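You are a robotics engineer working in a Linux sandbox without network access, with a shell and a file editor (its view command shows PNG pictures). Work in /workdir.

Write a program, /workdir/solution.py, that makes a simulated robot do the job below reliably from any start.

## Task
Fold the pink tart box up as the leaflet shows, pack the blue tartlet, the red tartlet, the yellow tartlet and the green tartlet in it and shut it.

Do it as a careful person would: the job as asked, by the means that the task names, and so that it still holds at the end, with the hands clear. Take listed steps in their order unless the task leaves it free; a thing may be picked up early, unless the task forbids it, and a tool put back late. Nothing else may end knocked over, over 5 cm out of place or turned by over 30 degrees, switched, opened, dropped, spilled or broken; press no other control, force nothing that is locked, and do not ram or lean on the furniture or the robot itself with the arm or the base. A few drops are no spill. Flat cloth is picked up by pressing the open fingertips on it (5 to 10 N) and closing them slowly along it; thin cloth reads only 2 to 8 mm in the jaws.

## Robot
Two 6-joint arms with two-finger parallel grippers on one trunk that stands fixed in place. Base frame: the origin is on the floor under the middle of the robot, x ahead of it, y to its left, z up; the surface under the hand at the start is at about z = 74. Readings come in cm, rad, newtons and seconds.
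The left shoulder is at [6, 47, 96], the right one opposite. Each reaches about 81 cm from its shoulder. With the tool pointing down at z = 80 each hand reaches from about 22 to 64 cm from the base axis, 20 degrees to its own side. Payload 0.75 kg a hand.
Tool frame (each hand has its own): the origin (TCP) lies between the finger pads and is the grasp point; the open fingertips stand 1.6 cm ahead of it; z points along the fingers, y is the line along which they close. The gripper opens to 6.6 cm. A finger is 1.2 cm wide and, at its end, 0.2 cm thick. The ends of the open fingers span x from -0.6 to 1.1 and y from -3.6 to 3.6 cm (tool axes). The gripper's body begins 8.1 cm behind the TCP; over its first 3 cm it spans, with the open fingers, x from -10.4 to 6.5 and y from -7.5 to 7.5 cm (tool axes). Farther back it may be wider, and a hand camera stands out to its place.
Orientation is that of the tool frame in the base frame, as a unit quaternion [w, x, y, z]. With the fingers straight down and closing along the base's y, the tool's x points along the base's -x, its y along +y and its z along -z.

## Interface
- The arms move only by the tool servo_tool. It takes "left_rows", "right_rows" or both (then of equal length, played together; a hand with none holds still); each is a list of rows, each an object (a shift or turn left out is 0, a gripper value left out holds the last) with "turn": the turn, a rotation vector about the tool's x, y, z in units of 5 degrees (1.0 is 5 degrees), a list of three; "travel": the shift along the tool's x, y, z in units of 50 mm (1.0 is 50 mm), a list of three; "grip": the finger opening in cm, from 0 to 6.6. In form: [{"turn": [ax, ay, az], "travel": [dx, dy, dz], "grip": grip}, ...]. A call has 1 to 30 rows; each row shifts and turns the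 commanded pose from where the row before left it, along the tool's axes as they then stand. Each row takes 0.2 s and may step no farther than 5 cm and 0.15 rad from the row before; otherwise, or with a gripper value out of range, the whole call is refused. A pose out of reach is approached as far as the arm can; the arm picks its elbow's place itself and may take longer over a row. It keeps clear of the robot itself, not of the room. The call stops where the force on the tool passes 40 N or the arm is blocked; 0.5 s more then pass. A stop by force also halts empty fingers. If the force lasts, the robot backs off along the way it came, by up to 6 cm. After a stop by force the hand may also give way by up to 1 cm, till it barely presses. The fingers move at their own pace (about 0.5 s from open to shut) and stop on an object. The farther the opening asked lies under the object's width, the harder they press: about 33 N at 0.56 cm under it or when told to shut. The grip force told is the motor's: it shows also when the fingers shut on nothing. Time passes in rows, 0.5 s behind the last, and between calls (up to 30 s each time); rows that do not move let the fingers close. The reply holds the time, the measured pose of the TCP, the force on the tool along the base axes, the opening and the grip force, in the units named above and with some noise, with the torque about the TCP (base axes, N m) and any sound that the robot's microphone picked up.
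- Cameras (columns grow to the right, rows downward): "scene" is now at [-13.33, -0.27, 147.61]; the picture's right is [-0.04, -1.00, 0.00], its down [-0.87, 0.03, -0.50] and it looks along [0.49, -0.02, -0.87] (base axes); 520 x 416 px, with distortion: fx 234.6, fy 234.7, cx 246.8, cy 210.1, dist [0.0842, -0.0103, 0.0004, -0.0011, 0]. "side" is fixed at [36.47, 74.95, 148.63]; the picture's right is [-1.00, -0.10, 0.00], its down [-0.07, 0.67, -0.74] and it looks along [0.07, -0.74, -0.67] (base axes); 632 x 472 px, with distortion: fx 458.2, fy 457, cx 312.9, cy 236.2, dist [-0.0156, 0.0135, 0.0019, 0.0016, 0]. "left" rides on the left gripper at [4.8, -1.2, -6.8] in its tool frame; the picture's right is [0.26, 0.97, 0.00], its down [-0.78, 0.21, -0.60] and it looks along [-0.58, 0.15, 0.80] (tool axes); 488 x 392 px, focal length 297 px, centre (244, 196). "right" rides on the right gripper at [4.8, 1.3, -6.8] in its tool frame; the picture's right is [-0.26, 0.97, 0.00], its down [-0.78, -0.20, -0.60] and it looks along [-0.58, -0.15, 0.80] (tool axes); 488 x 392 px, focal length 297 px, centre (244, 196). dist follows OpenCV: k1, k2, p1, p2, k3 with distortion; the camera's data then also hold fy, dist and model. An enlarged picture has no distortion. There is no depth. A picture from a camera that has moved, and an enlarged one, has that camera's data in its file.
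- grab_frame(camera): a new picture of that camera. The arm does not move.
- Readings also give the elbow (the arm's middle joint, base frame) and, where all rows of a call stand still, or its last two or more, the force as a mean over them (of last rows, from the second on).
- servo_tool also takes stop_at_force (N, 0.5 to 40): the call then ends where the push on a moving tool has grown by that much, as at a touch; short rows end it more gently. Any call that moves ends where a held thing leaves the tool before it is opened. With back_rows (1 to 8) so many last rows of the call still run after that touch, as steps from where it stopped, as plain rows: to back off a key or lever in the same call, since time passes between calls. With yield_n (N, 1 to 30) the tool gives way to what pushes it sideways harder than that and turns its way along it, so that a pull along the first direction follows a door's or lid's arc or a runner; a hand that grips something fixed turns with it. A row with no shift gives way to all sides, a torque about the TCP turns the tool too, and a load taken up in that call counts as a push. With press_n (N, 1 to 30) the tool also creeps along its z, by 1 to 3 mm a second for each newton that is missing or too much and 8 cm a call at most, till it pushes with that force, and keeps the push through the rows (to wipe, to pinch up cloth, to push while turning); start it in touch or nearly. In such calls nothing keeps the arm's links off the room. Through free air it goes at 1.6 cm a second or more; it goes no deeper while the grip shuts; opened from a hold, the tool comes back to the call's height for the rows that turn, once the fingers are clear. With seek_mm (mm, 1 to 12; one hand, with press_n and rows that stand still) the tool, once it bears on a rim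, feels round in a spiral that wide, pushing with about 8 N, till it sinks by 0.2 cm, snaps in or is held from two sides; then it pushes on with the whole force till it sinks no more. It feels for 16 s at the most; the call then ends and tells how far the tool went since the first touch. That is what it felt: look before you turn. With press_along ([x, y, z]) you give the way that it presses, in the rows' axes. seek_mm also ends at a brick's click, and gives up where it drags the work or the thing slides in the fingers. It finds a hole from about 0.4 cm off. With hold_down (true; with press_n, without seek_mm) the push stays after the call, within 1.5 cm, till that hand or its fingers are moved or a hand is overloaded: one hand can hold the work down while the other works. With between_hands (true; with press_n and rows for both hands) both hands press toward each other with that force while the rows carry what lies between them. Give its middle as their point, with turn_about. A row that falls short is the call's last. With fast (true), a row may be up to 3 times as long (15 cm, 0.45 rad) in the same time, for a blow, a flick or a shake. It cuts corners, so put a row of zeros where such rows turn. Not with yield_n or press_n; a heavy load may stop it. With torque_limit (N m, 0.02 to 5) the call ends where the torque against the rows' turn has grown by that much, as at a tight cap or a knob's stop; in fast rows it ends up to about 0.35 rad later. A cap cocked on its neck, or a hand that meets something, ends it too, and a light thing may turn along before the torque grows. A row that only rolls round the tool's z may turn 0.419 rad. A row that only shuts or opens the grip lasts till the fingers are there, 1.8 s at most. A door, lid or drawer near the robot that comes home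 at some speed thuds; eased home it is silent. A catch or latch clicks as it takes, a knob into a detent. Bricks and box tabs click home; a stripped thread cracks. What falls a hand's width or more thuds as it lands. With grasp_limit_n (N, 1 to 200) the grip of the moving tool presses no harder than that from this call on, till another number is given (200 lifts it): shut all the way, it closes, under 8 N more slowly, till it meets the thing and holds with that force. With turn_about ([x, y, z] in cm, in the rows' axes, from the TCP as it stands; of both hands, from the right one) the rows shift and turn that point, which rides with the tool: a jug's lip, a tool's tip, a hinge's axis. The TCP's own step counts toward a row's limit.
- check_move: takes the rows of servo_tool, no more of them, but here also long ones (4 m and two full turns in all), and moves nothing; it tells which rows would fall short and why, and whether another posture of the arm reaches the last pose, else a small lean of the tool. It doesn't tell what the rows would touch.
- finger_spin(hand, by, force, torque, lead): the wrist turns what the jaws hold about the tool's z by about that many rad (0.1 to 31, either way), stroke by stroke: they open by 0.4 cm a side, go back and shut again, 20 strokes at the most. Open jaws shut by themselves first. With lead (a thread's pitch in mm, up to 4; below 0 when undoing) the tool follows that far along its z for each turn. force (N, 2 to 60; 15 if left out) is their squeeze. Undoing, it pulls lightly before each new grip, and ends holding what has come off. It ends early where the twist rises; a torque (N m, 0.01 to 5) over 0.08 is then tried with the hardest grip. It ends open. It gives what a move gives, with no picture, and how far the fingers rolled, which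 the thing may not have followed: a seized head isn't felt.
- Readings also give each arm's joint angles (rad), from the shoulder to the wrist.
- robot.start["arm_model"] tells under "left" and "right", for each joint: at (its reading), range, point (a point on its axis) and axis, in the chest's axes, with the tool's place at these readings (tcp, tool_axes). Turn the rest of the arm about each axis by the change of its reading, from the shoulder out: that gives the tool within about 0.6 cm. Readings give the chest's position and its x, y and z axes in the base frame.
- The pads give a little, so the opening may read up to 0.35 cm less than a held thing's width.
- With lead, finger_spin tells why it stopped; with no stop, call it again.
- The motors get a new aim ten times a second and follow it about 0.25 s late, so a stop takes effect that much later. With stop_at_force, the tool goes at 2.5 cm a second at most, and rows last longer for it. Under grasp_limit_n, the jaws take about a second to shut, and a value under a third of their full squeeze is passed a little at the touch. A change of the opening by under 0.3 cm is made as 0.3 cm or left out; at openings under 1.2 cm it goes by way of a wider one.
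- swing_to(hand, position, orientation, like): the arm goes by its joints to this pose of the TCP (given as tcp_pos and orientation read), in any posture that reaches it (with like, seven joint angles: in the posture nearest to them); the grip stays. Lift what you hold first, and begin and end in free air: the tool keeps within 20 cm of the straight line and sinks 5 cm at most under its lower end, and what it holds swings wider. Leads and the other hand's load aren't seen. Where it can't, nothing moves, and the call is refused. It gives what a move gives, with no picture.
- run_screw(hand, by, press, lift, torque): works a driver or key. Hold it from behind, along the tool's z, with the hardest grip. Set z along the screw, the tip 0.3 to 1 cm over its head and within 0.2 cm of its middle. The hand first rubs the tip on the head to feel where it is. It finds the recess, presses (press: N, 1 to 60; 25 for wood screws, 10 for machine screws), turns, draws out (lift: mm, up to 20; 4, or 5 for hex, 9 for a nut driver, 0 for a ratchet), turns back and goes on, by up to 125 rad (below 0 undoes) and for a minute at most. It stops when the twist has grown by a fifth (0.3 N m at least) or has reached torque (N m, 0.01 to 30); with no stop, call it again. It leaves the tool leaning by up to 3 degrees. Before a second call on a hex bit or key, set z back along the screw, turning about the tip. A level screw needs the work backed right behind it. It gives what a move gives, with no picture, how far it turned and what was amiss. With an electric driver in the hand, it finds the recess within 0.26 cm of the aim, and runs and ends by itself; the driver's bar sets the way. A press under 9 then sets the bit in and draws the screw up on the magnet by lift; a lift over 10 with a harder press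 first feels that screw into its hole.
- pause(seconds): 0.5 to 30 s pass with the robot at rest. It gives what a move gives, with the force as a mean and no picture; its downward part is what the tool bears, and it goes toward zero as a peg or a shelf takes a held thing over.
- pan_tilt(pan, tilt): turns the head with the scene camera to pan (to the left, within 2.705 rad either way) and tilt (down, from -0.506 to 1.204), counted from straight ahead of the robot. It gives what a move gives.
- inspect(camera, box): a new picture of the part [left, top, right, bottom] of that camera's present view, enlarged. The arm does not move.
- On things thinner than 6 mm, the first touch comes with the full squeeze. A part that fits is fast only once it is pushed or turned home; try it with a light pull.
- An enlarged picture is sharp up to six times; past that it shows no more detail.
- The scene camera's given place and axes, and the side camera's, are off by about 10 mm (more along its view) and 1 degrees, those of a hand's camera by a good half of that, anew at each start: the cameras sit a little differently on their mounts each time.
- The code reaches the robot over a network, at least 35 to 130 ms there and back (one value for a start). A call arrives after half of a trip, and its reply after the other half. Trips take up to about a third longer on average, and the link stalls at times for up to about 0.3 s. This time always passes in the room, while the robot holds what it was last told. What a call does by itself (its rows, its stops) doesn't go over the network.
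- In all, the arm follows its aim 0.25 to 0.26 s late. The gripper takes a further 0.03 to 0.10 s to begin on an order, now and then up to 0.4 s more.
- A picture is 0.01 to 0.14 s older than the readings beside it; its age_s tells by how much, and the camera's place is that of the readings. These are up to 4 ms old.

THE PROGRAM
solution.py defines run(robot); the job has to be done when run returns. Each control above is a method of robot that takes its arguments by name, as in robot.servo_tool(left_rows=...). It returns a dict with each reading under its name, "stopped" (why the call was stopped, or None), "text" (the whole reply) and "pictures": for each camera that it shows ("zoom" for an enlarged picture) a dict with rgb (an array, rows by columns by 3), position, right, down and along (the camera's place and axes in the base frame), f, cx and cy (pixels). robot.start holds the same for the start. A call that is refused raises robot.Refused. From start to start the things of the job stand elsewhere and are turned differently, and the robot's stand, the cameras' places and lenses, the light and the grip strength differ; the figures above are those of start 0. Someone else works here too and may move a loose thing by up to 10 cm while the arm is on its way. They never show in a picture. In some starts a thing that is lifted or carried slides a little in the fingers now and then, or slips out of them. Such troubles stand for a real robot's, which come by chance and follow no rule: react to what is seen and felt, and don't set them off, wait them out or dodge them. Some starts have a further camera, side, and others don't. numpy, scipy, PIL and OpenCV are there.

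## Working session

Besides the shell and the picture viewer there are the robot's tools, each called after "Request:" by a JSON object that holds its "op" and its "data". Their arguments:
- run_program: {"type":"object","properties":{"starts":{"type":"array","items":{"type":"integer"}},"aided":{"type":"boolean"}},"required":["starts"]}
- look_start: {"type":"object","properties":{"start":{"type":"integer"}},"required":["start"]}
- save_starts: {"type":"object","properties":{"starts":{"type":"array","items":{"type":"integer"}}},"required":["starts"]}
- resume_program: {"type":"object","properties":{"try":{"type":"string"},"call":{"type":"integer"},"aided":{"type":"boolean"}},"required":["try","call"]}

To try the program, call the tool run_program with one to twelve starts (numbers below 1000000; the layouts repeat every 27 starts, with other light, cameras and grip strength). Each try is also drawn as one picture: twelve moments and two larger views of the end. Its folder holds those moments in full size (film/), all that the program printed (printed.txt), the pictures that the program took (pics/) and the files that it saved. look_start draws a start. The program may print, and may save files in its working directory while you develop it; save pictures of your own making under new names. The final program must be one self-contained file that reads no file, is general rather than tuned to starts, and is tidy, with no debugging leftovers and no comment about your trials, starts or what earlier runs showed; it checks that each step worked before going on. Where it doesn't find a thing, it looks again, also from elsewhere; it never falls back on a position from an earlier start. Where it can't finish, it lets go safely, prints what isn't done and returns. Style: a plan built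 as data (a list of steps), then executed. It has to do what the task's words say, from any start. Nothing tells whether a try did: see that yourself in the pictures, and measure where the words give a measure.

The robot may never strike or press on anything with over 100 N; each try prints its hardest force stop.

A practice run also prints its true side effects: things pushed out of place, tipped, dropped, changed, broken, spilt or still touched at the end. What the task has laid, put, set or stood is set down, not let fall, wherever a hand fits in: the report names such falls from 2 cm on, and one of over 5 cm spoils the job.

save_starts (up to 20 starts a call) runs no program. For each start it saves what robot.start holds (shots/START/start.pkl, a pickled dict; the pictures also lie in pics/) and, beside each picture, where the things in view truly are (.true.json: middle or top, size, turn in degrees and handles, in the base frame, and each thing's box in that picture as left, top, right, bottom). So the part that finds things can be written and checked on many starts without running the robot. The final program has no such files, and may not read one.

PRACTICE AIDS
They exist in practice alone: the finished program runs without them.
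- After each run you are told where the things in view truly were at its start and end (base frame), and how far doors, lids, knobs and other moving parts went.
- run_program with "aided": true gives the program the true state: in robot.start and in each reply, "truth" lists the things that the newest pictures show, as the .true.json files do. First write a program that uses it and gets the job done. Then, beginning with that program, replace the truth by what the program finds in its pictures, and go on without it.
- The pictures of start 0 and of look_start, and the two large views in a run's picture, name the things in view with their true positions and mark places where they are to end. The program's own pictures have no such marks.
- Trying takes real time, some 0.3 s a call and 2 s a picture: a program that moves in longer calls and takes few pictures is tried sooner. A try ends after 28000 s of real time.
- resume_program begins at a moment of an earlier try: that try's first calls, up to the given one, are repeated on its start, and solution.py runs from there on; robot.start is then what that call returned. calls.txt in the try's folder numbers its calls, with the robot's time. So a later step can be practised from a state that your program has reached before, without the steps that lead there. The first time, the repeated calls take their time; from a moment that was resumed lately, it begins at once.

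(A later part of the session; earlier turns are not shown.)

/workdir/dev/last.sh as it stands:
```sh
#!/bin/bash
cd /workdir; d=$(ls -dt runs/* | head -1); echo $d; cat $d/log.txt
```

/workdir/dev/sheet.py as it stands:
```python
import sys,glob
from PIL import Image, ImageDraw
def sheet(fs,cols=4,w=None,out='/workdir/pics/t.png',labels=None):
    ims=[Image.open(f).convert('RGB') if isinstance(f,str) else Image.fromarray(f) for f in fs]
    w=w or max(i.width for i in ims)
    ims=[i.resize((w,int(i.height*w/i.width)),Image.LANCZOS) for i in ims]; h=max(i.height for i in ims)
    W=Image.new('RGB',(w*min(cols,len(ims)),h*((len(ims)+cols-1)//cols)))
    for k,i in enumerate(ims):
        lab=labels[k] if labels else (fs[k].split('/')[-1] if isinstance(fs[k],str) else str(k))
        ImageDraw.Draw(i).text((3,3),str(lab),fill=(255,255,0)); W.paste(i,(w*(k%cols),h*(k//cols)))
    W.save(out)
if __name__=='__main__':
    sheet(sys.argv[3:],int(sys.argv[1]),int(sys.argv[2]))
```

Request:
{"op": "resume_program", "data": {"try": "016_start25", "call": 15, "aided": true}}

```text
start 25: the program ran to its end; ended at 63 s after 23 calls; force stops 0; side effects: tartbox is still touched; picture: runs/023_start25/film.png
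truly, at the start (base frame, cm): pink tart box middle [37.1, -6.0, 74.1], turned 5.0 degrees; blue tartlet middle [40.7, 36.2, 75.4], turned -72.0 degrees; pink tart box inside top [37.1, -5.8, 74.3], turned 5.0 degrees; red tartlet middle [49.4, 30.6, 75.4], turned 43.0 degrees; yellow tartlet middle [31.8, -40.3, 75.4], turned 9.0 degrees; green tartlet middle [42.1, -41.3, 75.4], turned -137.0 degrees; pink tart box back wall middle [36.1, 5.0, 74.1], turned to -0.0 degrees (shut 90.0, open 0.0); pink tart box lid middle [35.2, 15.5, 74.1], turned to 0.0 degrees (shut 90.0, open 0.0); pink tart box left back ear middle [25.2, 3.8, 74.1], turned to 0.0 degrees (shut 90.0, open 0.0); pink tart box right back ear middle [47.1, 5.7, 74.1], turned to 0.0 degrees (shut 90.0, open 0.0); pink tart box left lid wing middle [25.3, 15.0, 74.1], turned to 0.0 degrees (shut 90.0, open 0.0); pink tart box right lid wing middle [45.1, 16.7, 74.1], turned to 0.0 degrees (shut 90.0, open 0.0); pink tart box left side middle [26.1, -6.9, 74.1], turned to -0.0 degrees (shut 90.0, open 0.0); pink tart box left front ear middle [27.1, -17.6, 74.1], turned to -0.0 degrees (shut 90.0, open 0.0); pink tart box front wall middle [38.0, -17.0, 74.1], turned to -0.0 degrees (shut 90.0, open 0.0); pink tart box wall top middle [38.3, -20.1, 74.1], turned to -0.0 degrees (shut 90.0, open 0.0)
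truly, at the end (base frame, cm): pink tart box middle [37.2, -5.9, 74.1], turned 5.0 degrees; blue tartlet middle [40.7, 36.2, 75.4], turned -72.0 degrees; pink tart box inside top [37.1, -5.7, 74.3], turned 5.0 degrees; red tartlet middle [49.4, 30.6, 75.4], turned 43.0 degrees; yellow tartlet middle [31.8, -40.3, 75.4], turned 9.0 degrees; green tartlet middle [42.1, -41.3, 75.4], turned -137.0 degrees; pink tart box right side middle [48.1, -5.0, 74.1], turned to 0.0 degrees (shut 90.0, open 0.0); pink tart box left side middle [26.2, -6.8, 74.6], turned to 9.2 degrees (shut 90.0, open 0.0); pink tart box back wall middle [36.2, 5.1, 74.1], turned to 0.1 degrees (shut 90.0, open 0.0); pink tart box right front ear middle [49.0, -15.7, 74.2], turned to 0.1 degrees (shut 90.0, open 0.0); pink tart box left back ear middle [25.3, 3.9, 74.6], turned to 0.0 degrees (shut 90.0, open 0.0); pink tart box right back ear middle [47.2, 5.7, 74.2], turned to 0.2 degrees (shut 90.0, open 0.0); pink tart box front wall middle [38.1, -16.9, 74.2], turned to 0.0 degrees (shut 90.0, open 0.0); pink tart box left front ear middle [27.1, -17.6, 74.6], turned to 0.0 degrees (shut 90.0, open 0.0); pink tart box wall top middle [38.3, -20.1, 74.2], turned to -0.0 degrees (shut 90.0, open 0.0); pink tart box inner wall middle [38.6, -23.2, 74.2], turned to -0.0 degrees (shut 90.0, open 0.0)
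truly, parts that move: pink tart box back wall turns from 90 (shut) to 0 (open) degrees: -0 at the start, -0 to 0.1 on the way, 0.1 at the end; pink tart box lid turns from 90 (shut) to 0 (open) degrees: 0 at the start, 0 to 0 on the way, -0 at the end; pink tart box left back ear turns from 90 (shut) to 0 (open) degrees: 0 at the start, 0 to 0 on the way, 0 at the end; pink tart box right back ear turns from 90 (shut) to 0 (open) degrees: 0 at the start, 0 to 0.2 on the way, 0.2 at the end; pink tart box left lid wing turns from 90 (shut) to 0 (open) degrees: 0 at the start, 0 to 0 on the way, 0 at the end; pink tart box right lid wing turns from 90 (shut) to 0 (open) degrees: 0 at the start, 0 to 0 on the way, 0 at the end; pink tart box left side turns from 90 (shut) to 0 (open) degrees: -0 at the start, -0 to 31.1 on the way, 9.2 at the end; pink tart box left front ear turns from 90 (shut) to 0 (open) degrees: -0 at the start, -0 to -0 on the way, 0 at the end
```

```bash
cd /workdir; dev/last.sh; d=$(ls -dt runs/* | head -1); python3 dev/sheet.py 2 450 $(ls $d/pics/*zoom.png | tail -2); MUJOCO_GL=osmesa python3 -c "
import mujoco; print(mujoco.__version__)
m=mujoco.MjModel.from_xml_string('<mujoco><worldbody><geom size=\"1\"/></worldbody></mujoco>'); r=mujoco.Renderer(m); print('ok')" 2>&1 | tail -2
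```

```text
runs/023_start25
#17 hover aim [-14.14  -2.     1.15] is [-14.11  -2.12   1.12] 6.59 0.0 [-0.   0.6 -6.9] [37.1, -6.0, 74.1] 5.0 t0 | 
#18 plant aim [-14.14  -2.     0.15] is [-14.19  -2.23   0.08] 6.59 0.1 [-0.   1.  -8.4] [37.1, -6.0, 74.1] 5.0 t0 | 
#19 close aim [-13.84  -2.     0.16] is [-13.98  -2.23   0.06] 6.27 9.3 [-0.5  0.3 -5.1] [37.0, -5.9, 74.1] 5.0 t0 | 
#20 r8 aim [-13.82  -2.     1.04] is [-13.91  -2.24   0.92] 6.24 7.6 [-0.3 -0.5  2. ] [37.0, -5.9, 74.1] 5.0 t0 | ls=9
#21 r16 aim [-13.67  -2.     1.91] is [-13.66  -2.26   1.77] 6.18 6.8 [ 0.4  0.9 -0.4] [37.0, -5.9, 74.1] 5.0 t0 | ls=18
#22 r28 aim [-13.23  -2.     3.15] is [-13.09  -2.18   2.89] 6.11 3.9 [ 0.5  0.7 -0.4] [37.1, -5.9, 74.1] 5.0 t0 | ls=31
#23  aim [-13.23  -2.     3.15] is [-13.09  -2.18   2.89] 6.11 3.9 [ 0.5  0.7 -0.4] [37.1, -5.9, 74.1] 5.0 t0 | ls=31
#24 up aim [-13.5   -2.    10.28] is [-13.26  -2.03  10.21] 6.59 0.1 [0.  0.1 2.6] [37.1, -5.9, 74.1] 5.0 t0 | ls=9
#29 hover aim [14.27 -1.    1.31] is [14.23 -1.15  1.29] 6.59 0.2 [0.3 0.2 2.9] [37.1, -5.9, 74.1] 5.0 t0 | ls=9
#30 plant aim [14.27 -1.    0.31] is [14.42 -0.92  0.41] 6.5 0.0 [ 0.9  0.7 -9.7] [37.2, -5.9, 74.1] 5.0 t0 | ls=9
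#31 close aim [13.28 -1.08  0.43] is [13.86 -1.15  0.47] 4.7 1.3 [-0.6 -0.2 -9.8] [37.2, -5.9, 74.1] 5.0 t0 | ls=9
#32 4N aim [13.28 -1.08  0.43] is [13.62 -1.08  0.48] 4.74 3.2 [ -3.4   0.4 -10.1] [37.2, -5.9, 74.1] 5.0 t0 | ls=9
#33 0 aim [13.28 -1.08  0.43] is [12.64 -0.33  0.54] 4.67 0.1 [-0.4  1.3 -3.3] [37.2, -5.9, 74.1] 5.0 t0 | ls=9
#34 r5 aim [13.25 -1.    0.76] is [11.6   0.54  0.59] 4.64 0.0 [0.7 0.8 2.3] [37.2, -5.9, 74.1] 5.0 t0 | ls=9
#35 r10 aim [13.19 -1.    1.2 ] is [11.17  0.32  0.67] 4.64 0.2 [-0.1  0.1  0.2] [37.2, -5.9, 74.1] 5.0 t0 | ls=9
#36 r20 aim [12.96 -1.    2.06] is [11.01  0.24  1.4 ] 4.64 0.1 [-1.  -0.7 -2.4] [37.2, -5.9, 74.1] 5.0 t0 | ls=9
#37 r35 aim [12.35 -1.    3.24] is [10.55 -0.03  2.51] 4.64 0.0 [ 0.4  0.7 -3.4] [37.2, -5.9, 74.1] 5.0 t0 | ls=9
#38  aim [12.35 -1.    3.24] is [10.55 -0.03  2.51] 4.64 0.0 [ 0.4  0.7 -3.4] [37.2, -5.9, 74.1] 5.0 t0 | ls=9
                                        ^^^^^^^^^^^^^^^^
AttributeError: 'NoneType' object has no attribute 'glGetError'
```

View /workdir/pics/t.png

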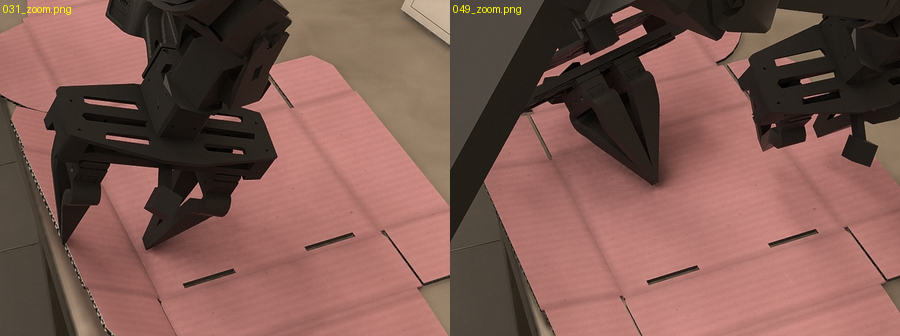

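```bash
cd /workdir && ls && ls dev && wc -l dev/*.py
```

```text
__pycache__
dev
pics
runs
shots
solution.py
start0
blank.py
calib.py
dbg.py
e1.py
e2.py
e3.py
e3b.py
e4.py
e5.py
e6.py
e7.py
e8.py
fit0.py
ids.py
kin.py
last.sh
mk.sh
mkids.py
raw.py
rig.py
sheet.py
slackfit.py
stub.py
    6 dev/blank.py
  146 dev/calib.py
   39 dev/dbg.py
   24 dev/e1.py
   19 dev/e2.py
   32 dev/e3.py
   20 dev/e3b.py
   33 dev/e4.py
   44 dev/e5.py
   25 dev/e6.py
   22 dev/e7.py
   38 dev/e8.py
   47 dev/fit0.py
    3 dev/ids.py
  111 dev/kin.py
    6 dev/mkids.py
   31 dev/raw.py
  177 dev/rig.py
   13 dev/sheet.py
   28 dev/slackfit.py
   53 dev/stub.py
  917 total
```

```bash
cd /workdir && cat dev/kin.py dev/blank.py dev/rig.py
```

```text
import numpy as np
import cv2
from scipy.spatial.transform import Rotation

SIDE = {"left": 1.0, "right": -1.0}
UP = np.array([0.0, 0.0, 1.0])


def unit(v):
    v = np.asarray(v, float)
    return v / np.linalg.norm(v)


def rot(v):
    return cv2.Rodrigues(np.asarray(v, float))[0]


def rotvec(R):
    return Rotation.from_matrix(R).as_rotvec()


def frame(R=np.eye(3), p=(0, 0, 0)):
    T = np.eye(4)
    T[:3, :3], T[:3, 3] = R, p
    return T


def inv(T):
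    return frame(T[:3, :3].T, -T[:3, :3].T @ T[:3, 3])


def apply(T, pts):
    return np.asarray(pts, float) @ T[:3, :3].T + T[:3, 3]


def wrap(a):
    return (a + np.pi) % (2 * np.pi) - np.pi


def rx(a):
    c, s = np.cos(a), np.sin(a)
    return np.array([[1, 0, 0], [0, c, -s], [0, s, c]])


def ry(a):
    c, s = np.cos(a), np.sin(a)
    return np.array([[c, 0, s], [0, 1, 0], [-s, 0, c]])


def rz(a):
    c, s = np.cos(a), np.sin(a)
    return np.array([[c, -s, 0], [s, c, 0], [0, 0, 1]])


class Kinematics:
    """Closed-form model of one arm: yaw, shoulder, elbow, forearm roll, wrist pitch, wrist roll."""
    UPPER, BEND, FORE, HAND = 30.594, 0.1974, 30.0, 19.98
    LOW = np.array([-3.054, -1.815, 0.035, -3.054, -1.832, -3.054])
    HIGH = np.array([3.054, 1.221, 3.106, 3.054, 2.199, 3.054])

    def __init__(self, hand):
        self.s = -SIDE[hand]
        self.shoulder = np.array([6.0, 47.0 * SIDE[hand], 96.0])

    def chain(self, q):
        """Elbow, wrist and the tool's frame."""
        A = rz(self.s * q[0])
        elbow = self.shoulder + A @ ry(q[1] + self.BEND) @ [0, 0, self.UPPER]
        F = A @ ry(q[1] + q[2])
        wrist = elbow + F[:, 2] * self.FORE
        R = F @ rz(self.s * q[3]) @ ry(q[4]) @ rz(self.s * q[5])
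        return elbow, wrist, frame(R, wrist + R[:, 2] * self.HAND)

    def fk(self, q):
        return self.chain(q)[2]

    def ik(self, T, near=None):
        """Joint angles for a tool frame, or None where the wrist is out of reach."""
        w = T[:3, 3] - T[:3, 2] * self.HAND - self.shoulder
        yaw, r, d = np.arctan2(w[1], w[0]), np.hypot(w[0], w[1]), np.linalg.norm(w)
        c = (d * d - self.UPPER ** 2 - self.FORE ** 2) / (2 * self.UPPER * self.FORE)
        if abs(c) > 1:
            return None
        fold = np.arccos(c)
        lean = np.arctan2(r, w[2]) - np.arctan2(self.FORE * np.sin(fold), self.UPPER + self.FORE * c)
        q1, q2 = lean - self.BEND, fold + self.BEND
        W = (rz(yaw) @ ry(q1 + q2)).T @ T[:3, :3]
        a, b, g = np.arctan2(W[1, 2], W[0, 2]), np.arccos(np.clip(W[2, 2], -1, 1)), np.arctan2(W[2, 1], -W[2, 0])
        options = [np.array([self.s * yaw, q1, q2, self.s * a, b, self.s * g]),
                   np.array([self.s * yaw, q1, q2, self.s * wrap(a + np.pi), -b, self.s * wrap(g + np.pi)])]
        if near is None:
            return options[0]
        return min(options, key=lambda o: np.abs(o - near).sum() + 9 * np.any((o < self.LOW - 0.08) | (o > self.HIGH + 0.08)))

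    def jacobian(self, q):
        T = self.fk(q)
        J = np.zeros((6, 6))
        for j in range(6):
            U = self.fk(q + 1e-5 * np.eye(6)[j])
            D = U[:3, :3] @ T[:3, :3].T
            J[:, j] = np.r_[U[:3, 3] - T[:3, 3], D[2, 1], D[0, 2], D[1, 0]] / 1e-5
        return J


def read_pose(reply, hand):
    w, x, y, z = reply[hand + "_orientation"]
    return frame(Rotation.from_quat([x, y, z, w]).as_matrix(), reply[hand + "_tcp_pos"])


def read_joints(reply, hand):
    return np.delete(np.array(reply[hand + "_joint angles"], float), 2)
CARD = 0.28
WING = [(7.7, 14.5), (8.7, 14.65), (9.9, 15.5), (11.3, 17.3), (12.55, 19.7), (12.55, 26.55), (7.7, 28.45)]
HALF = ([(0, -19.87), (2.8, -19.87), (2.9, -20.19), (6.0, -20.19), (6.15, -19.87), (7.7, -19.87), (7.7, -13.86), (8.16, -13.86),
         (8.35, -13.7), (12.7, -13.7), (13.7, -11.7), (13.7, -7.82), (13.87, -7.82), (13.87, 7.82), (13.7, 7.82), (13.7, 11.7),
         (12.7, 13.7), (8.35, 13.7), (8.16, 13.86), (7.7, 13.86)] + WING + [(7.7, 29.16), (7.2, 29.16), (6.1, 33.95), (0, 33.95)])
OUTLINE = np.array(HALF + [(-x, y) for x, y in HALF[-2:0:-1]])
TABLE = 74.0
TIP = 1.6
OPEN = 6.6


class Failed(Exception):
    """A step that cannot be carried out."""


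def delta(x):
    return frame(rot(x[3:]), x[:3])


def blend(A, B, t):
    return frame(A[:3, :3] @ rot(rotvec(A[:3, :3].T @ B[:3, :3]) * t), A[:3, 3] + (B[:3, 3] - A[:3, 3]) * t)


def shifted(T, v):
    return frame(T[:3, :3], T[:3, 3] + v)


class Goal:
    """Where a hand is to be: a pose or joint angles, the finger opening, and the force that it exerts."""

    def __init__(self, at=None, grip=None, push=(0, 0, 0)):
        self.at, self.grip, self.push = at, grip, np.array(push, float)


class Arm:
    """One arm: its aim, the slack of its joints, and the errors of its readings."""
    SLACK = np.array([0.003, 0.019, 0.010, 0.004, 0.006, 0.003])
    SAG = np.array([0, -0.007, 0.001, 0, -0.003, 0])
    STIFF = np.array([43.0, 200.0, 210.0, 78.0, 37.0, 10.0])

    def __init__(self, hand, reply):
        self.hand, self.kin = hand, Kinematics(hand)
        self.offset = np.zeros(6)
        self.mount = np.eye(4)
        self.learnt = np.zeros((2, 6))
        self.grip = reply[hand + "_gripper_width"]
        self.read(reply)
        self.restart()

    def read(self, reply):
        joints = read_joints(reply, self.hand)
        fine = self.kin.ik(read_pose(reply, self.hand), joints)
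        self.q = fine if fine is not None and np.abs(fine - joints).max() < 0.01 else joints
        self.force = np.array(reply[self.hand + "_wrist_force"], float)
        self.width = reply[self.hand + "_gripper_width"]

    def restart(self):
        self.aim, self.way, self.push = self.q.copy(), np.zeros(6), np.zeros(3)
        self.command = self.kin.fk(self.q)

    def point(self):
        return self.aim, self.grip, self.push

    def pose(self):
        return self.kin.fk(self.q + self.offset)

    def goal(self):
        return self.kin.fk(self.aim + self.offset)

    def solve(self, T, near=None):
        q = self.kin.ik(T, (self.aim if near is None else near) + self.offset)
        if q is None:
            return None
        q = q - self.offset
        return q if np.all(q > self.kin.LOW + [.05, .05, .3, .05, .05, .05]) and np.all(q < self.kin.HIGH - 0.05) else None

    def exerted(self, tip=(0, 0, TIP)):
        """The force that a point of the tool exerts, from how far the joints lag behind their command."""
        J = self.kin.jacobian(self.q)
        lever = self.kin.fk(self.q)[:3, :3] @ tip
        J = (J[:3] + np.cross(J[3:].T, lever).T) / 100
        lag = self.kin.ik(self.command, self.q) - self.q - self.SAG - self.learnt.mean(0)
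        doubt = self.SLACK + 0.002
        return np.linalg.lstsq(J.T / (self.STIFF * doubt)[:, None], lag / doubt, rcond=None)[0]

    def learn(self):
        """Corrects the slack of the joints that have come to rest in free air."""
        miss = self.aim - self.q
        for side, way in enumerate((-1, 1)):
            self.learnt[side] = np.clip(self.learnt[side] + np.where(self.way * way > 0.9, miss, 0), -0.018, 0.018)
        self.way = np.where(np.abs(miss) > 0.001, np.sign(miss), self.way)

    def rows(self, path):
        """Servo rows along (joints, grip) points, each joint led by its slack the way that it moves."""
        rows = []
        for q, grip, push in path:
            self.way = np.clip(self.way + 12 * (q - self.aim) / self.SLACK, -1, 1)
            lead = self.SAG + self.way * self.SLACK + (self.learnt[0] * (1 - self.way) + self.learnt[1] * (1 + self.way)) / 2
            self.aim, self.grip, self.push = q, grip, push
            give = self.kin.jacobian(q)[:3].T @ push / 100 / self.STIFF if push.any() else 0
            command = self.kin.fk(q + lead + give)
            step, self.command = inv(self.command) @ command, command
            rows.append({"travel": (step[:3, 3] / 5).tolist(), "turn": (np.degrees(rotvec(step[:3, :3])) / 5).tolist(),
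                         "grip": float(np.clip(grip, 0, OPEN))})
        return rows


class Rig:
    """Both arms, moved in true poses of the base frame."""

    def __init__(self, robot):
        self.robot, self.reply = robot, robot.start
        self.arm = {hand: Arm(hand, robot.start) for hand in SIDE}

    def take(self, reply):
        self.reply = reply
        for arm in self.arm.values():
            arm.read(reply)
        return reply

    def play(self, paths, **options):
        """Runs one list of (joints, grip) for each hand, all of one length."""
        for i in range(0, max(map(len, paths.values())), 30):
            rows = {hand + "_rows": self.arm[hand].rows(path[i:i + 30]) for hand, path in paths.items()}
            reply = self.take(self.robot.servo_tool(**rows, **options))
            if reply["stopped"] or "out of reach" in reply["text"]:
                for arm in self.arm.values():
                    arm.restart()
                return False
        return True

    def run(self, stages, speed=2.0, joints=False, **options):
        """Goes through stages {hand: pose or (pose, grip)}: on straight lines, or by the joints."""
        hands = [hand for hand in SIDE if any(hand in stage for stage in stages)]
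        paths = {hand: [self.arm[hand].point()] for hand in hands}
        for stage in stages:
            n = stage.get("rows", 1)
            while True:
                legs = {hand: self.leg(hand, paths[hand][-1], stage.get(hand), n, joints) for hand in hands}
                need = max(self.strain(hand, [paths[hand][-1]] + legs[hand], stage.get("speed", speed)) for hand in hands)
                if need <= 1.001:
                    break
                n = max(n + 1, int(n * need))
                if n > 150:
                    raise Failed("a move passes a singular posture")
            for hand in hands:
                paths[hand] += legs[hand]
        return self.play({hand: path[1:] for hand, path in paths.items()}, **options)

    def leg(self, hand, begin, target, n, joints):
        arm, (q, grip, push) = self.arm[hand], begin
        if target is None:
            return [begin] * n
        goal = target if isinstance(target, Goal) else Goal(target)
        target, end_grip = q if goal.at is None else goal.at, grip if goal.grip is None else goal.grip
        start, points = arm.kin.fk(q + arm.offset), []
        end = target if target.ndim == 1 else arm.solve(target, q) if joints else None
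        for i in range(1, n + 1):
            q = begin[0] + (end - begin[0]) * i / n if end is not None else arm.solve(blend(start, target, i / n), q)
            if q is None:
                raise Failed(f"the {hand} arm does not reach {np.round(target[:3, 3])}")
            points.append((q, grip + (end_grip - grip) * i / n, push + (goal.push - push) * i / n))
        return points

    def strain(self, hand, path, speed):
        """The longest step of a path, as a share of what a row may do."""
        poses = [self.arm[hand].kin.fk(q) for q, _, _ in path]
        steps = [inv(a) @ b for a, b in zip(poses, poses[1:])]
        return max(max(np.linalg.norm(s[:3, 3]) for s in steps) / speed, max(np.linalg.norm(rotvec(s[:3, :3])) for s in steps) / 0.1,
                   np.abs(np.diff([q for q, _, _ in path], axis=0)).max() / 0.2)

    def move(self, speed=2.0, joints=False, **stage):
        return self.run([stage], speed, joints)

    def settle(self, *hands, within=0.12):
        """Works off what is left between aim and reading, for hands in free air."""
        for _ in range(3):
            off = [h for h in hands if np.linalg.norm(self.arm[h].pose()[:3, 3] - self.arm[h].goal()[:3, 3]) > within]
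            if not off:
                return
            for hand in off:
                self.arm[hand].learn()
            self.play({h: [self.arm[h].point()] for h in off})
```

```bash
cd /workdir && cat dev/calib.py dev/dbg.py dev/e8.py dev/mk.sh dev/last.sh
```

```text
from scipy.ndimage import map_coordinates
from scipy.optimize import least_squares


def camera_frame(picture):
    u, _, v = np.linalg.svd(np.c_[picture["right"], picture["down"], picture["along"]])
    return frame(u @ v, picture["position"])


def project(picture, T, points):
    """Pixels and depths of points, T taking them into the camera's frame."""
    P = apply(T, points)
    z = np.maximum(P[..., 2], 1e-3)
    return np.stack([P[..., 0] / z * picture["f"] + picture["cx"], P[..., 1] / z * picture["f"] + picture["cy"]], -1), P[..., 2]


def pinkness(rgb):
    f = cv2.GaussianBlur(rgb.astype("f4"), (0, 0), 0.8)
    return (f[..., 0] + f[..., 2]) / 2 - f[..., 1], f.max(-1)


def along_outline(polygon, step=0.5):
    points, normals = [], []
    for a, b in zip(polygon, np.roll(polygon, -1, 0)):
        length = np.linalg.norm(b - a)
        if length >= 0.8:
            n = int(length / step)
            points += list(a + ((np.arange(n) + 0.5) / n)[:, None] * (b - a))
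            normals += [np.array([b[1] - a[1], a[0] - b[0]]) / length] * n
    return np.array(points), np.array(normals)


RIM, RIM_OUT = (np.c_[v, np.full(len(v), z)] for v, z in zip(along_outline(OUTLINE), (CARD, 0)))


def match_rim(picture, T, radius):
    """Points of the flat blank's rim, the pixels where they are seen, and the edge normals there."""
    if "pink" not in picture:
        picture["pink"], bright = pinkness(picture["rgb"])
        picture["dark"] = cv2.dilate(cv2.erode((bright < 55).astype("u1"), np.ones((5, 5))), np.ones((11, 11)))
    uv, depth = project(picture, T, RIM)
    n = project(picture, T, RIM + 0.01 * np.cross(UP, RIM_OUT))[0] - uv
    n = np.c_[n[:, 1], -n[:, 0]] / (np.linalg.norm(n, axis=1)[:, None] + 1e-12)
    n *= np.sign(((project(picture, T, RIM + 0.01 * RIM_OUT)[0] - uv) * n).sum(1))[:, None]
    t = np.arange(-radius - 2, radius + 2.1, 0.5)
    S = uv[:, None] + t[None, :, None] * n[:, None]
    value = map_coordinates(picture["pink"], [S[..., 1], S[..., 0]], order=1, cval=np.nan)
    dark = map_coordinates(picture["dark"], [S[..., 1], S[..., 0]], order=0, cval=1)
    drop, t = value[:, :-8] - value[:, 8:], t[4:-4]
    drop[(dark[:, :-8] > 0) | (dark[:, 8:] > 0) | np.isnan(drop)] = 0
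    drop *= np.exp(-0.5 * (t / radius / 1.2) ** 2)
    k = drop.argmax(1)
    ok = (drop.max(1) > 10) & (depth > 3) & (k > 0) & (k < len(t) - 1)
    w = np.maximum(drop - 0.6 * drop.max(1)[:, None], 0) * (np.abs(np.arange(len(t)) - k[:, None]) < 6)
    seen = uv + ((w * t).sum(1) / (w.sum(1) + 1e-9))[:, None] * n
    return RIM[ok], seen[ok], n[ok]


def rim_error(picture, T, match):
    return ((project(picture, T, match[0])[0] - match[1]) * match[2]).sum(1)


def fit_rim(picture, T, radii=(40, 25, 12, 6, 3)):
    """The blank's frame in the camera's, refined from T, with its match and the count of points that agree."""
    x = np.zeros(6)
    for radius in radii:
        match = match_rim(picture, delta(x) @ T, radius)
        if len(match[0]) < 20:
            return T, match, 0
        x = least_squares(lambda x: np.r_[rim_error(picture, delta(x) @ T, match), x / [2, 2, 2, .1, .1, .1] * radius / 6], x,
                          loss="cauchy", f_scale=max(0.7, radius / 5), x_scale=[1, 1, 1, .03, .03, .03]).x
    T = delta(x) @ T
    return T, match, int((np.abs(rim_error(picture, T, match)) < 0.7).sum())


def flat_frame(x, y, yaw):
    return frame(rz(yaw), [x, y, TABLE])


def hand_picture(rig, hand):
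    arm = rig.arm[hand]
    picture = dict(rig.robot.grab_frame(camera=hand)["pictures"][hand], hand=hand)
    if not hasattr(arm, "camera"):
        arm.camera = inv(read_pose(rig.robot.start, hand)) @ camera_frame(rig.robot.start["pictures"][hand])
    q = arm.kin.ik(camera_frame(picture) @ inv(arm.camera), arm.q)
    picture["q"] = q if q is not None and np.abs(q - arm.q).max() < 0.02 else arm.q
    return picture


def hand_camera(rig, picture):
    arm = rig.arm[picture["hand"]]
    return arm.kin.fk(picture["q"] + arm.offset) @ arm.camera @ arm.mount


def adjust(rig, views, box):
    """Joint offsets, camera mounts and the blank's place that explain all hand views at once."""
    spread = np.r_[np.radians([1.2, 0.5, 0.5, 2.5, 2.5, 2.5]), 0.5, 0.5, 0.8, 0.007, 0.007, 0.007]
    spread = np.r_[spread, spread, 1.5, 1.5, 0.03]

    def use(x):
        for arm, part in zip(rig.arm.values(), (x[:12], x[12:24])):
            arm.offset, arm.mount = part[:6], delta(part[6:])
        return flat_frame(*(np.array(box) + x[24:]))

    def errors(x):
        B = use(x * spread)
        return np.concatenate([rim_error(p, inv(hand_camera(rig, p)) @ B, match) / 2 for p, match in views] + [x])
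    fit = least_squares(errors, np.zeros(27), loss="soft_l1")
    return use(fit.x * spread), 2 * np.median(np.abs(fit.fun[:-27]))


def aim_tool(point, azimuth, tilt, roll=0.0, tip=(0, 0, TIP)):
    """The tool leaning by tilt from straight down toward azimuth, with its point tip at point."""
    R = rz(azimuth) @ ry(np.pi - tilt) @ rz(roll)
    return frame(R, np.asarray(point, float) - R @ tip)


def calibrate(rig, box):
    B, views = flat_frame(*box), []
    middle = apply(B, [0, 7, 0])
    for turn, tilt, roll, distance in ((0, 0.0, 0, 20), (-0.2, 0.5, 0.9, 17), (0.2, 0.3, -0.7, 17), (0, 0.15, 1.5, 15), (0, 0.15, -1.3, 15)):
        stage = {}
        for hand, arm in rig.arm.items():
            for back in np.arange(0, 20, 2.0):
                d = middle - arm.kin.shoulder
                azimuth = np.arctan2(d[1], d[0]) + turn * SIDE[hand]
                T = aim_tool([0, 0, 0], azimuth, tilt, roll * SIDE[hand])
                look = unit(T[:3, :3] @ [-0.4, 0, 0.9])
                T = shifted(T, middle - look * distance - back * unit(d * [1, 1, 0]))
                T[2, 3] = max(T[2, 3], TABLE + 11)
                T[0, 3] = np.clip(T[0, 3], 20, 48)
                T[1, 3] = SIDE[hand] * max(SIDE[hand] * (T[1, 3] - middle[1]), 13) + middle[1]
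                q = arm.solve(T)
                if q is not None and q[2] > 0.6 and q[4] > 0.3:
                    stage[hand] = Goal(q, OPEN)
                    break
        if not stage:
            continue
        rig.move(speed=3.0, **stage)
        for hand in stage:
            picture = hand_picture(rig, hand)
            _, match, good = fit_rim(picture, inv(hand_camera(rig, picture)) @ B)
            if good > 50 and good > 0.75 * len(match[0]):
                views.append((picture, match))
        B, miss = adjust(rig, views, box)
    return B
import pickle,os,sys
np.set_printoptions(precision=2,suppress=True,linewidth=200)
def truth_of(r): return {t['name'].replace('pink tart box ','').replace('pink tart ',''):t for t in r.get('truth',[])}
def true_box(r):
    th=truth_of(r); b=th['box']; return (b['centre'][0],b['centre'][1],np.radians(b['yaw']))
def short(n): return ''.join(w[0] for w in n.split()) if n not in('lid','box') else n
def state(r):
    th=truth_of(r); b=th.get('box',{})
    return '%s %s t%s | '%(b.get('centre'),b.get('yaw'),b.get('tilt'))+' '.join('%s=%.0f'%(short(k),t['now']) for k,t in sorted(th.items()) if 'now' in t and abs(t['now'])>.5)
def zoom(robot,P,half,cam='scene',p=None):
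    p=p or robot.start['pictures'].get(cam) or CAMS[cam]
    u,v=project(p,inv(camera_frame(p)),np.array(P,float))[0]; half=half*p['f']/np.linalg.norm(np.array(P)-p['position'])
    H,W=p['rgb'].shape[:2] if 'rgb' in p else p['shape']
    return robot.inspect(camera=cam,box=[int(max(0,u-half*1.25)),int(max(0,v-half)),int(min(W,u+half*1.25)),int(min(H,v+half))])
def sound(r): return ' '.join(l for l in r['text'].split('\n') if any(w in l.lower() for w in('click','thud','sound','heard','crack')))
KNOWN=('stops so far','time_s','left_','right_','chest','head pan','left joints allow','right joints allow')
def log(*a):
    with open('log.txt','a') as f: print(*a,file=f)
class Spy:
    def __init__(s,robot,n=0): s._r=robot; s.start=robot.start; s.Refused=robot.Refused; s.log=[]; s.n=n; s.last=robot.start
    def __getattr__(s,name):
        def f(**kw):
            r=getattr(s._r,name)(**kw); s.n+=1
            odd=[l for l in r.get('text','').split('\n') if l and not l.startswith(KNOWN)]
            if odd and name not in('inspect','grab_frame'): log('   #%d'%s.n,name,str(odd)[:230])
            s.log.append((name,kw,{k:v for k,v in r.items() if k!='pictures'})); s.last=r
            return r
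        return f
    def save(s): pickle.dump(s.log,open('spy.pkl','wb'))
import io
class Pk(pickle.Pickler):
    def persistent_id(s,o):
        if isinstance(o,Spy): return 'robot'
        if isinstance(o,type) and globals().get(o.__name__) is o and o.__module__==__name__: return o.__name__
def snapshot(rig,**more):
    robot=rig.robot; Pk(open('state_%d.pkl'%robot.n,'wb')).dump((robot.n,robot.start,rig,more)); log('snapshot',robot.n)
def restore(robot,path):
    spy=Spy(robot); u=type('U',(pickle.Unpickler,),dict(persistent_load=lambda s,i:spy if i=='robot' else globals()[i]))(open('/workdir/runs/'+path,'rb'))
    spy.n,spy.start,rig,more=u.load(); return rig,more
def run(robot):
    rig,m=restore(robot,'016_start25/state_15.pkl'); robot=rig.robot; B=m['B']
    L,R=rig.arm['left'],rig.arm['right']; yaw=np.arctan2(B[1,0],B[0,0]); V=lambda *v:B[:3,:3]@v
    pic=[0,0,2]; r0=5.71
    def rep(tag,h='right',pic=None):
        a=rig.arm[h]; r=zoom(robot,apply(B,pic),12,'side') if pic is not None else rig.reply
        log('#%d'%robot.n,tag,'aim',apply(inv(B)@a.goal(),tip(a.grip)).round(2),'is',apply(inv(B)@a.pose(),tip(a.width)).round(2),a.width,rig.reply[h+'_gripper_force'],(B[:3,:3].T@a.exerted(tip(a.width))).round(1),state(r))
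    # pinch on the near side
    s=-1; tip=lambda g:(0,-s*g/2,TIP); be=.25
    def P(a,dz=0):
        Rm=B[:3,:3]@ry(s*(.04-np.radians(a)*-1)*1)@rx(be)@rz(np.pi/2)@ry(np.pi)
        Rm=B[:3,:3]@ry(-s*(np.radians(a)-.04))@rx(be)@rz(np.pi/2)@ry(np.pi)
        return frame(Rm,apply(B,[s*7.55,-2,.28+dz+.55*np.sin(be)])-Rm@(0,s*3.3,TIP))
    rig.move(joints=True,right=P(0,5),left=shifted(L.goal(),[0,8,5]))
    rig.move(right=P(0,1),speed=1); rig.settle('right'); rep('hover')
    rig.run([dict(right=P(0,0),rows=4),dict(right=Goal(push=[0,0,-10]),rows=4)]); rep('plant')
    rig.run([dict(right=Goal(grip=6.0,push=[0,0,-10]),rows=4)]); rep('close')
    for a in (8,16,28):
        rig.move(right=Goal(P(a),push=[0,0,-10]),speed=.3); rep('r%d'%a)
    rep('',pic=pic)
    rig.move(right=Goal(shifted(R.goal(),[0,0,7]),6.6)); rep('up')
    b=true_box(rig.reply); B=B if abs(b[2]-yaw)<.02 and np.hypot(*(B[:2,3]-b[:2]))<.2 else flat_frame(*b)
    # preload on the far side
    s=1; al=.15; be=.6; hp=[-2,1]
    def F(r,a,dz=0,g=6.6,y=-1):
        Rm=B[:3,:3]@rx(be)@ry(s*al)@rz(np.pi/2)@ry(np.pi); a=np.radians(a)
        return frame(Rm,apply(B,[s*(8.16+r*np.cos(a)),y,r*np.sin(a)+dz+.55*abs(np.sin(be))])-Rm@tip(g))
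    inw=lambda a:V(-s*np.cos(np.radians(a)),0,-np.sin(np.radians(a)))
    hold=lambda z:aim_tool(apply(B,hp+[z]),yaw-1.3,0.8)
    rig.move(joints=True,left=Goal(hold(5),0),right=F(r0+.4,0,5))
    rig.move(left=hold(1.8),right=F(r0+.4,0,1),speed=1); rig.settle('left','right'); rep('hover')
    rig.run([dict(left=hold(.7),right=F(r0+.4,0,0),rows=4),dict(left=Goal(push=[0,0,-12]),right=Goal(push=[0,0,-7]),rows=4)]); rep('plant')
    rig.run([dict(right=Goal(grip=4.6,push=[0,0,-7]),rows=4)]); rep('close')
    rig.run([dict(right=Goal(push=[0,0,-7]+4*inw(0)),rows=4)]); rep('4N')
    rig.run([dict(right=Goal(push=4*inw(0)),rows=6)]); rep('0')
    for a in (5,10,20,35):
        rig.move(right=Goal(F(r0-.6,a,g=4.6),push=4*inw(a)),speed=.2); rep('r%d'%a)
    rep('',pic=pic)
#!/bin/bash
cd /workdir; for f in "$@"; do if [ $f = dbg ]; then cat dev/ids.py; fi; cat dev/$f.py; echo; echo; done > solution.py
python3 -m py_compile solution.py
#!/bin/bash
cd /workdir; d=$(ls -dt runs/* | head -1); echo $d; cat $d/log.txt
```

```bash
cd /workdir && cat dev/stub.py && ls runs && ls runs/023* runs/023*/pics && ls shots/25 shots/25/pics pics && nproc && python3 -c "import mujoco; print(mujoco.__version__)"
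```

```text
"""kinematic stand-in for the robot: catches crashes and unreachable poses before a real run"""
import sys,pickle,json,runpy,copy,glob,numpy as np,cv2
sys.path.insert(0,'/workdir/dev')
from kin import *
exec(open('/workdir/dev/blank.py').read())
class Refused(Exception): pass
class Stub:
    Refused=Refused
    def __init__(s,n):
        s.start=pickle.load(open(f'/workdir/shots/{n}/start.pkl','rb')); th={}
        for f in glob.glob(f'/workdir/shots/{n}/pics/*.true.json'):
            for t in json.load(open(f))['things']: th[t['name']]=t
        s.start['truth']=list(th.values()); b=th['pink tart box']; s.B=frame(rz(np.radians(b['yaw'])),b['centre'][:2]+[74])
        s.K={h:Kinematics(h) for h in SIDE}; s.cmd={h:read_pose(s.start,h) for h in SIDE}; s.q={h:s.K[h].ik(s.cmd[h],read_joints(s.start,h)) for h in SIDE}
        s.g={h:6.6 for h in SIDE}; s.t=0; s.n=0; s.pics=0
        s.cam={h:inv(s.cmd[h])@frame(np.c_[tuple(s.start['pictures'][h][k] for k in('right','down','along'))],s.start['pictures'][h]['position']) for h in SIDE}
    def reply(s):
        r={k:v for k,v in s.start.items() if k!='arm_model'}; r['pictures']={}; r['time_s']=s.t; r['text']=''
        for h in SIDE:
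            T=s.K[h].fk(s.q[h]); x,y,z,w=Rotation.from_matrix(T[:3,:3]).as_quat()
            r[h+'_tcp_pos']=T[:3,3].tolist(); r[h+'_orientation']=[w,x,y,z]; r[h+'_joint angles']=np.insert(s.q[h],2,0).tolist(); r[h+'_gripper_width']=s.g[h]
        return r
    def servo_tool(s,**kw):
        s.n+=1; L=set()
        for h in SIDE:
            rows=kw.get(h+'_rows')
            if not rows: continue
            assert 1<=len(rows)<=30; L.add(len(rows))
            for row in rows:
                t=np.array(row.get('travel',[0,0,0]))*5; a=np.radians(np.array(row.get('turn',[0,0,0]))*5)
                assert np.linalg.norm(t)<=5 and np.linalg.norm(a)<=.15,(t,a)
                s.cmd[h]=s.cmd[h]@frame(rot(a),t); q=s.K[h].ik(s.cmd[h],s.q[h]); assert q is not None
                e=q-s.q[h]-[0,-.004,0,0,-.003,0]; d=np.array([0.003,0.016,0.008,0.004,0.005,0.003]); s.q[h]=s.q[h]+e-np.clip(e,-d,d); s.g[h]=row.get('grip',s.g[h])
        assert len(L)==1; s.t+=.6+.2*L.pop()
        return s.reply()
    def pause(s,seconds): s.t+=seconds; return s.reply()
    def check_move(s,**kw): return {"text":""}
    def pan_tilt(s,pan,tilt): return s.reply()
    def grab_frame(s,camera):
        s.pics+=1; p=dict(s.start['pictures'][camera])
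        if camera in SIDE:
            C=s.K[camera].fk(s.q[camera])@s.cam[camera]; p.update(position=C[:3,3],right=C[:3,0],down=C[:3,1],along=C[:3,2])
            v,u=np.mgrid[:392,:488]; d=np.stack([(u-p['cx'])/p['f'],(v-p['cy'])/p['f'],u*0+1],-1)@(inv(s.B)@C)[:3,:3].T; o=(inv(s.B)@C)[:3,3]
            P=o+d*((CARD-o[2])/np.minimum(d[...,2],-1e-3))[...,None]
            tex=np.full((1600,800,3),(130,115,100),'u1'); cv2.fillPoly(tex,[np.round((OUTLINE+[20,40])*20).astype(int)],(200,125,125),cv2.LINE_AA)
            p['rgb']=cv2.remap(tex,((P[...,0]+20)*20).astype('f4'),((P[...,1]+40)*20).astype('f4'),cv2.INTER_LINEAR,borderValue=(130,115,100))
        return {'pictures':{camera:p},'truth':s.start['truth'],'text':''}
    def inspect(s,camera,box):
        s.pics+=1; return {'pictures':{'zoom':dict(s.start['pictures'][camera])},'truth':s.start['truth'],'text':''}
if __name__=='__main__':
    import os; os.makedirs('/tmp/stub',exist_ok=True); os.chdir('/tmp/stub')
    for n in sys.argv[1:]:
        r=Stub(int(n)); runpy.run_path('/workdir/solution.py')['run'](r); print('== stub',n,'time',round(r.t),'calls',r.n,'pics',r.pics)
003_start3
004_start3
005_start3
005_start9
006_start24
006_start25
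006_start3
007_start24
008_start24
009_start24
010_start24
011_start24
012_start25
012_start3
012_start9
014_start106
014_start133
014_start25
014_start52
014_start79
015_start25
016_start25
017_start25
018_start25
019_start25
020_start25
021_start25
022_start25
023_start25
runs/023_start25:
calls.txt
film
film.png
log.txt
pics
printed.txt
solution.py

runs/023_start25/pics:
021_right.json
021_right.png
031_zoom.json
031_zoom.png
049_zoom.json
049_zoom.png
pics:
all_scene.png
t.png

shots/25:
pics
start.pkl

shots/25/pics:
000_left.json
000_left.png
000_left.true.json
000_right.json
000_right.png
000_right.true.json
000_scene.json
000_scene.png
000_scene.true.json
000_side.json
000_side.png
000_side.true.json
2
3.10.0
```

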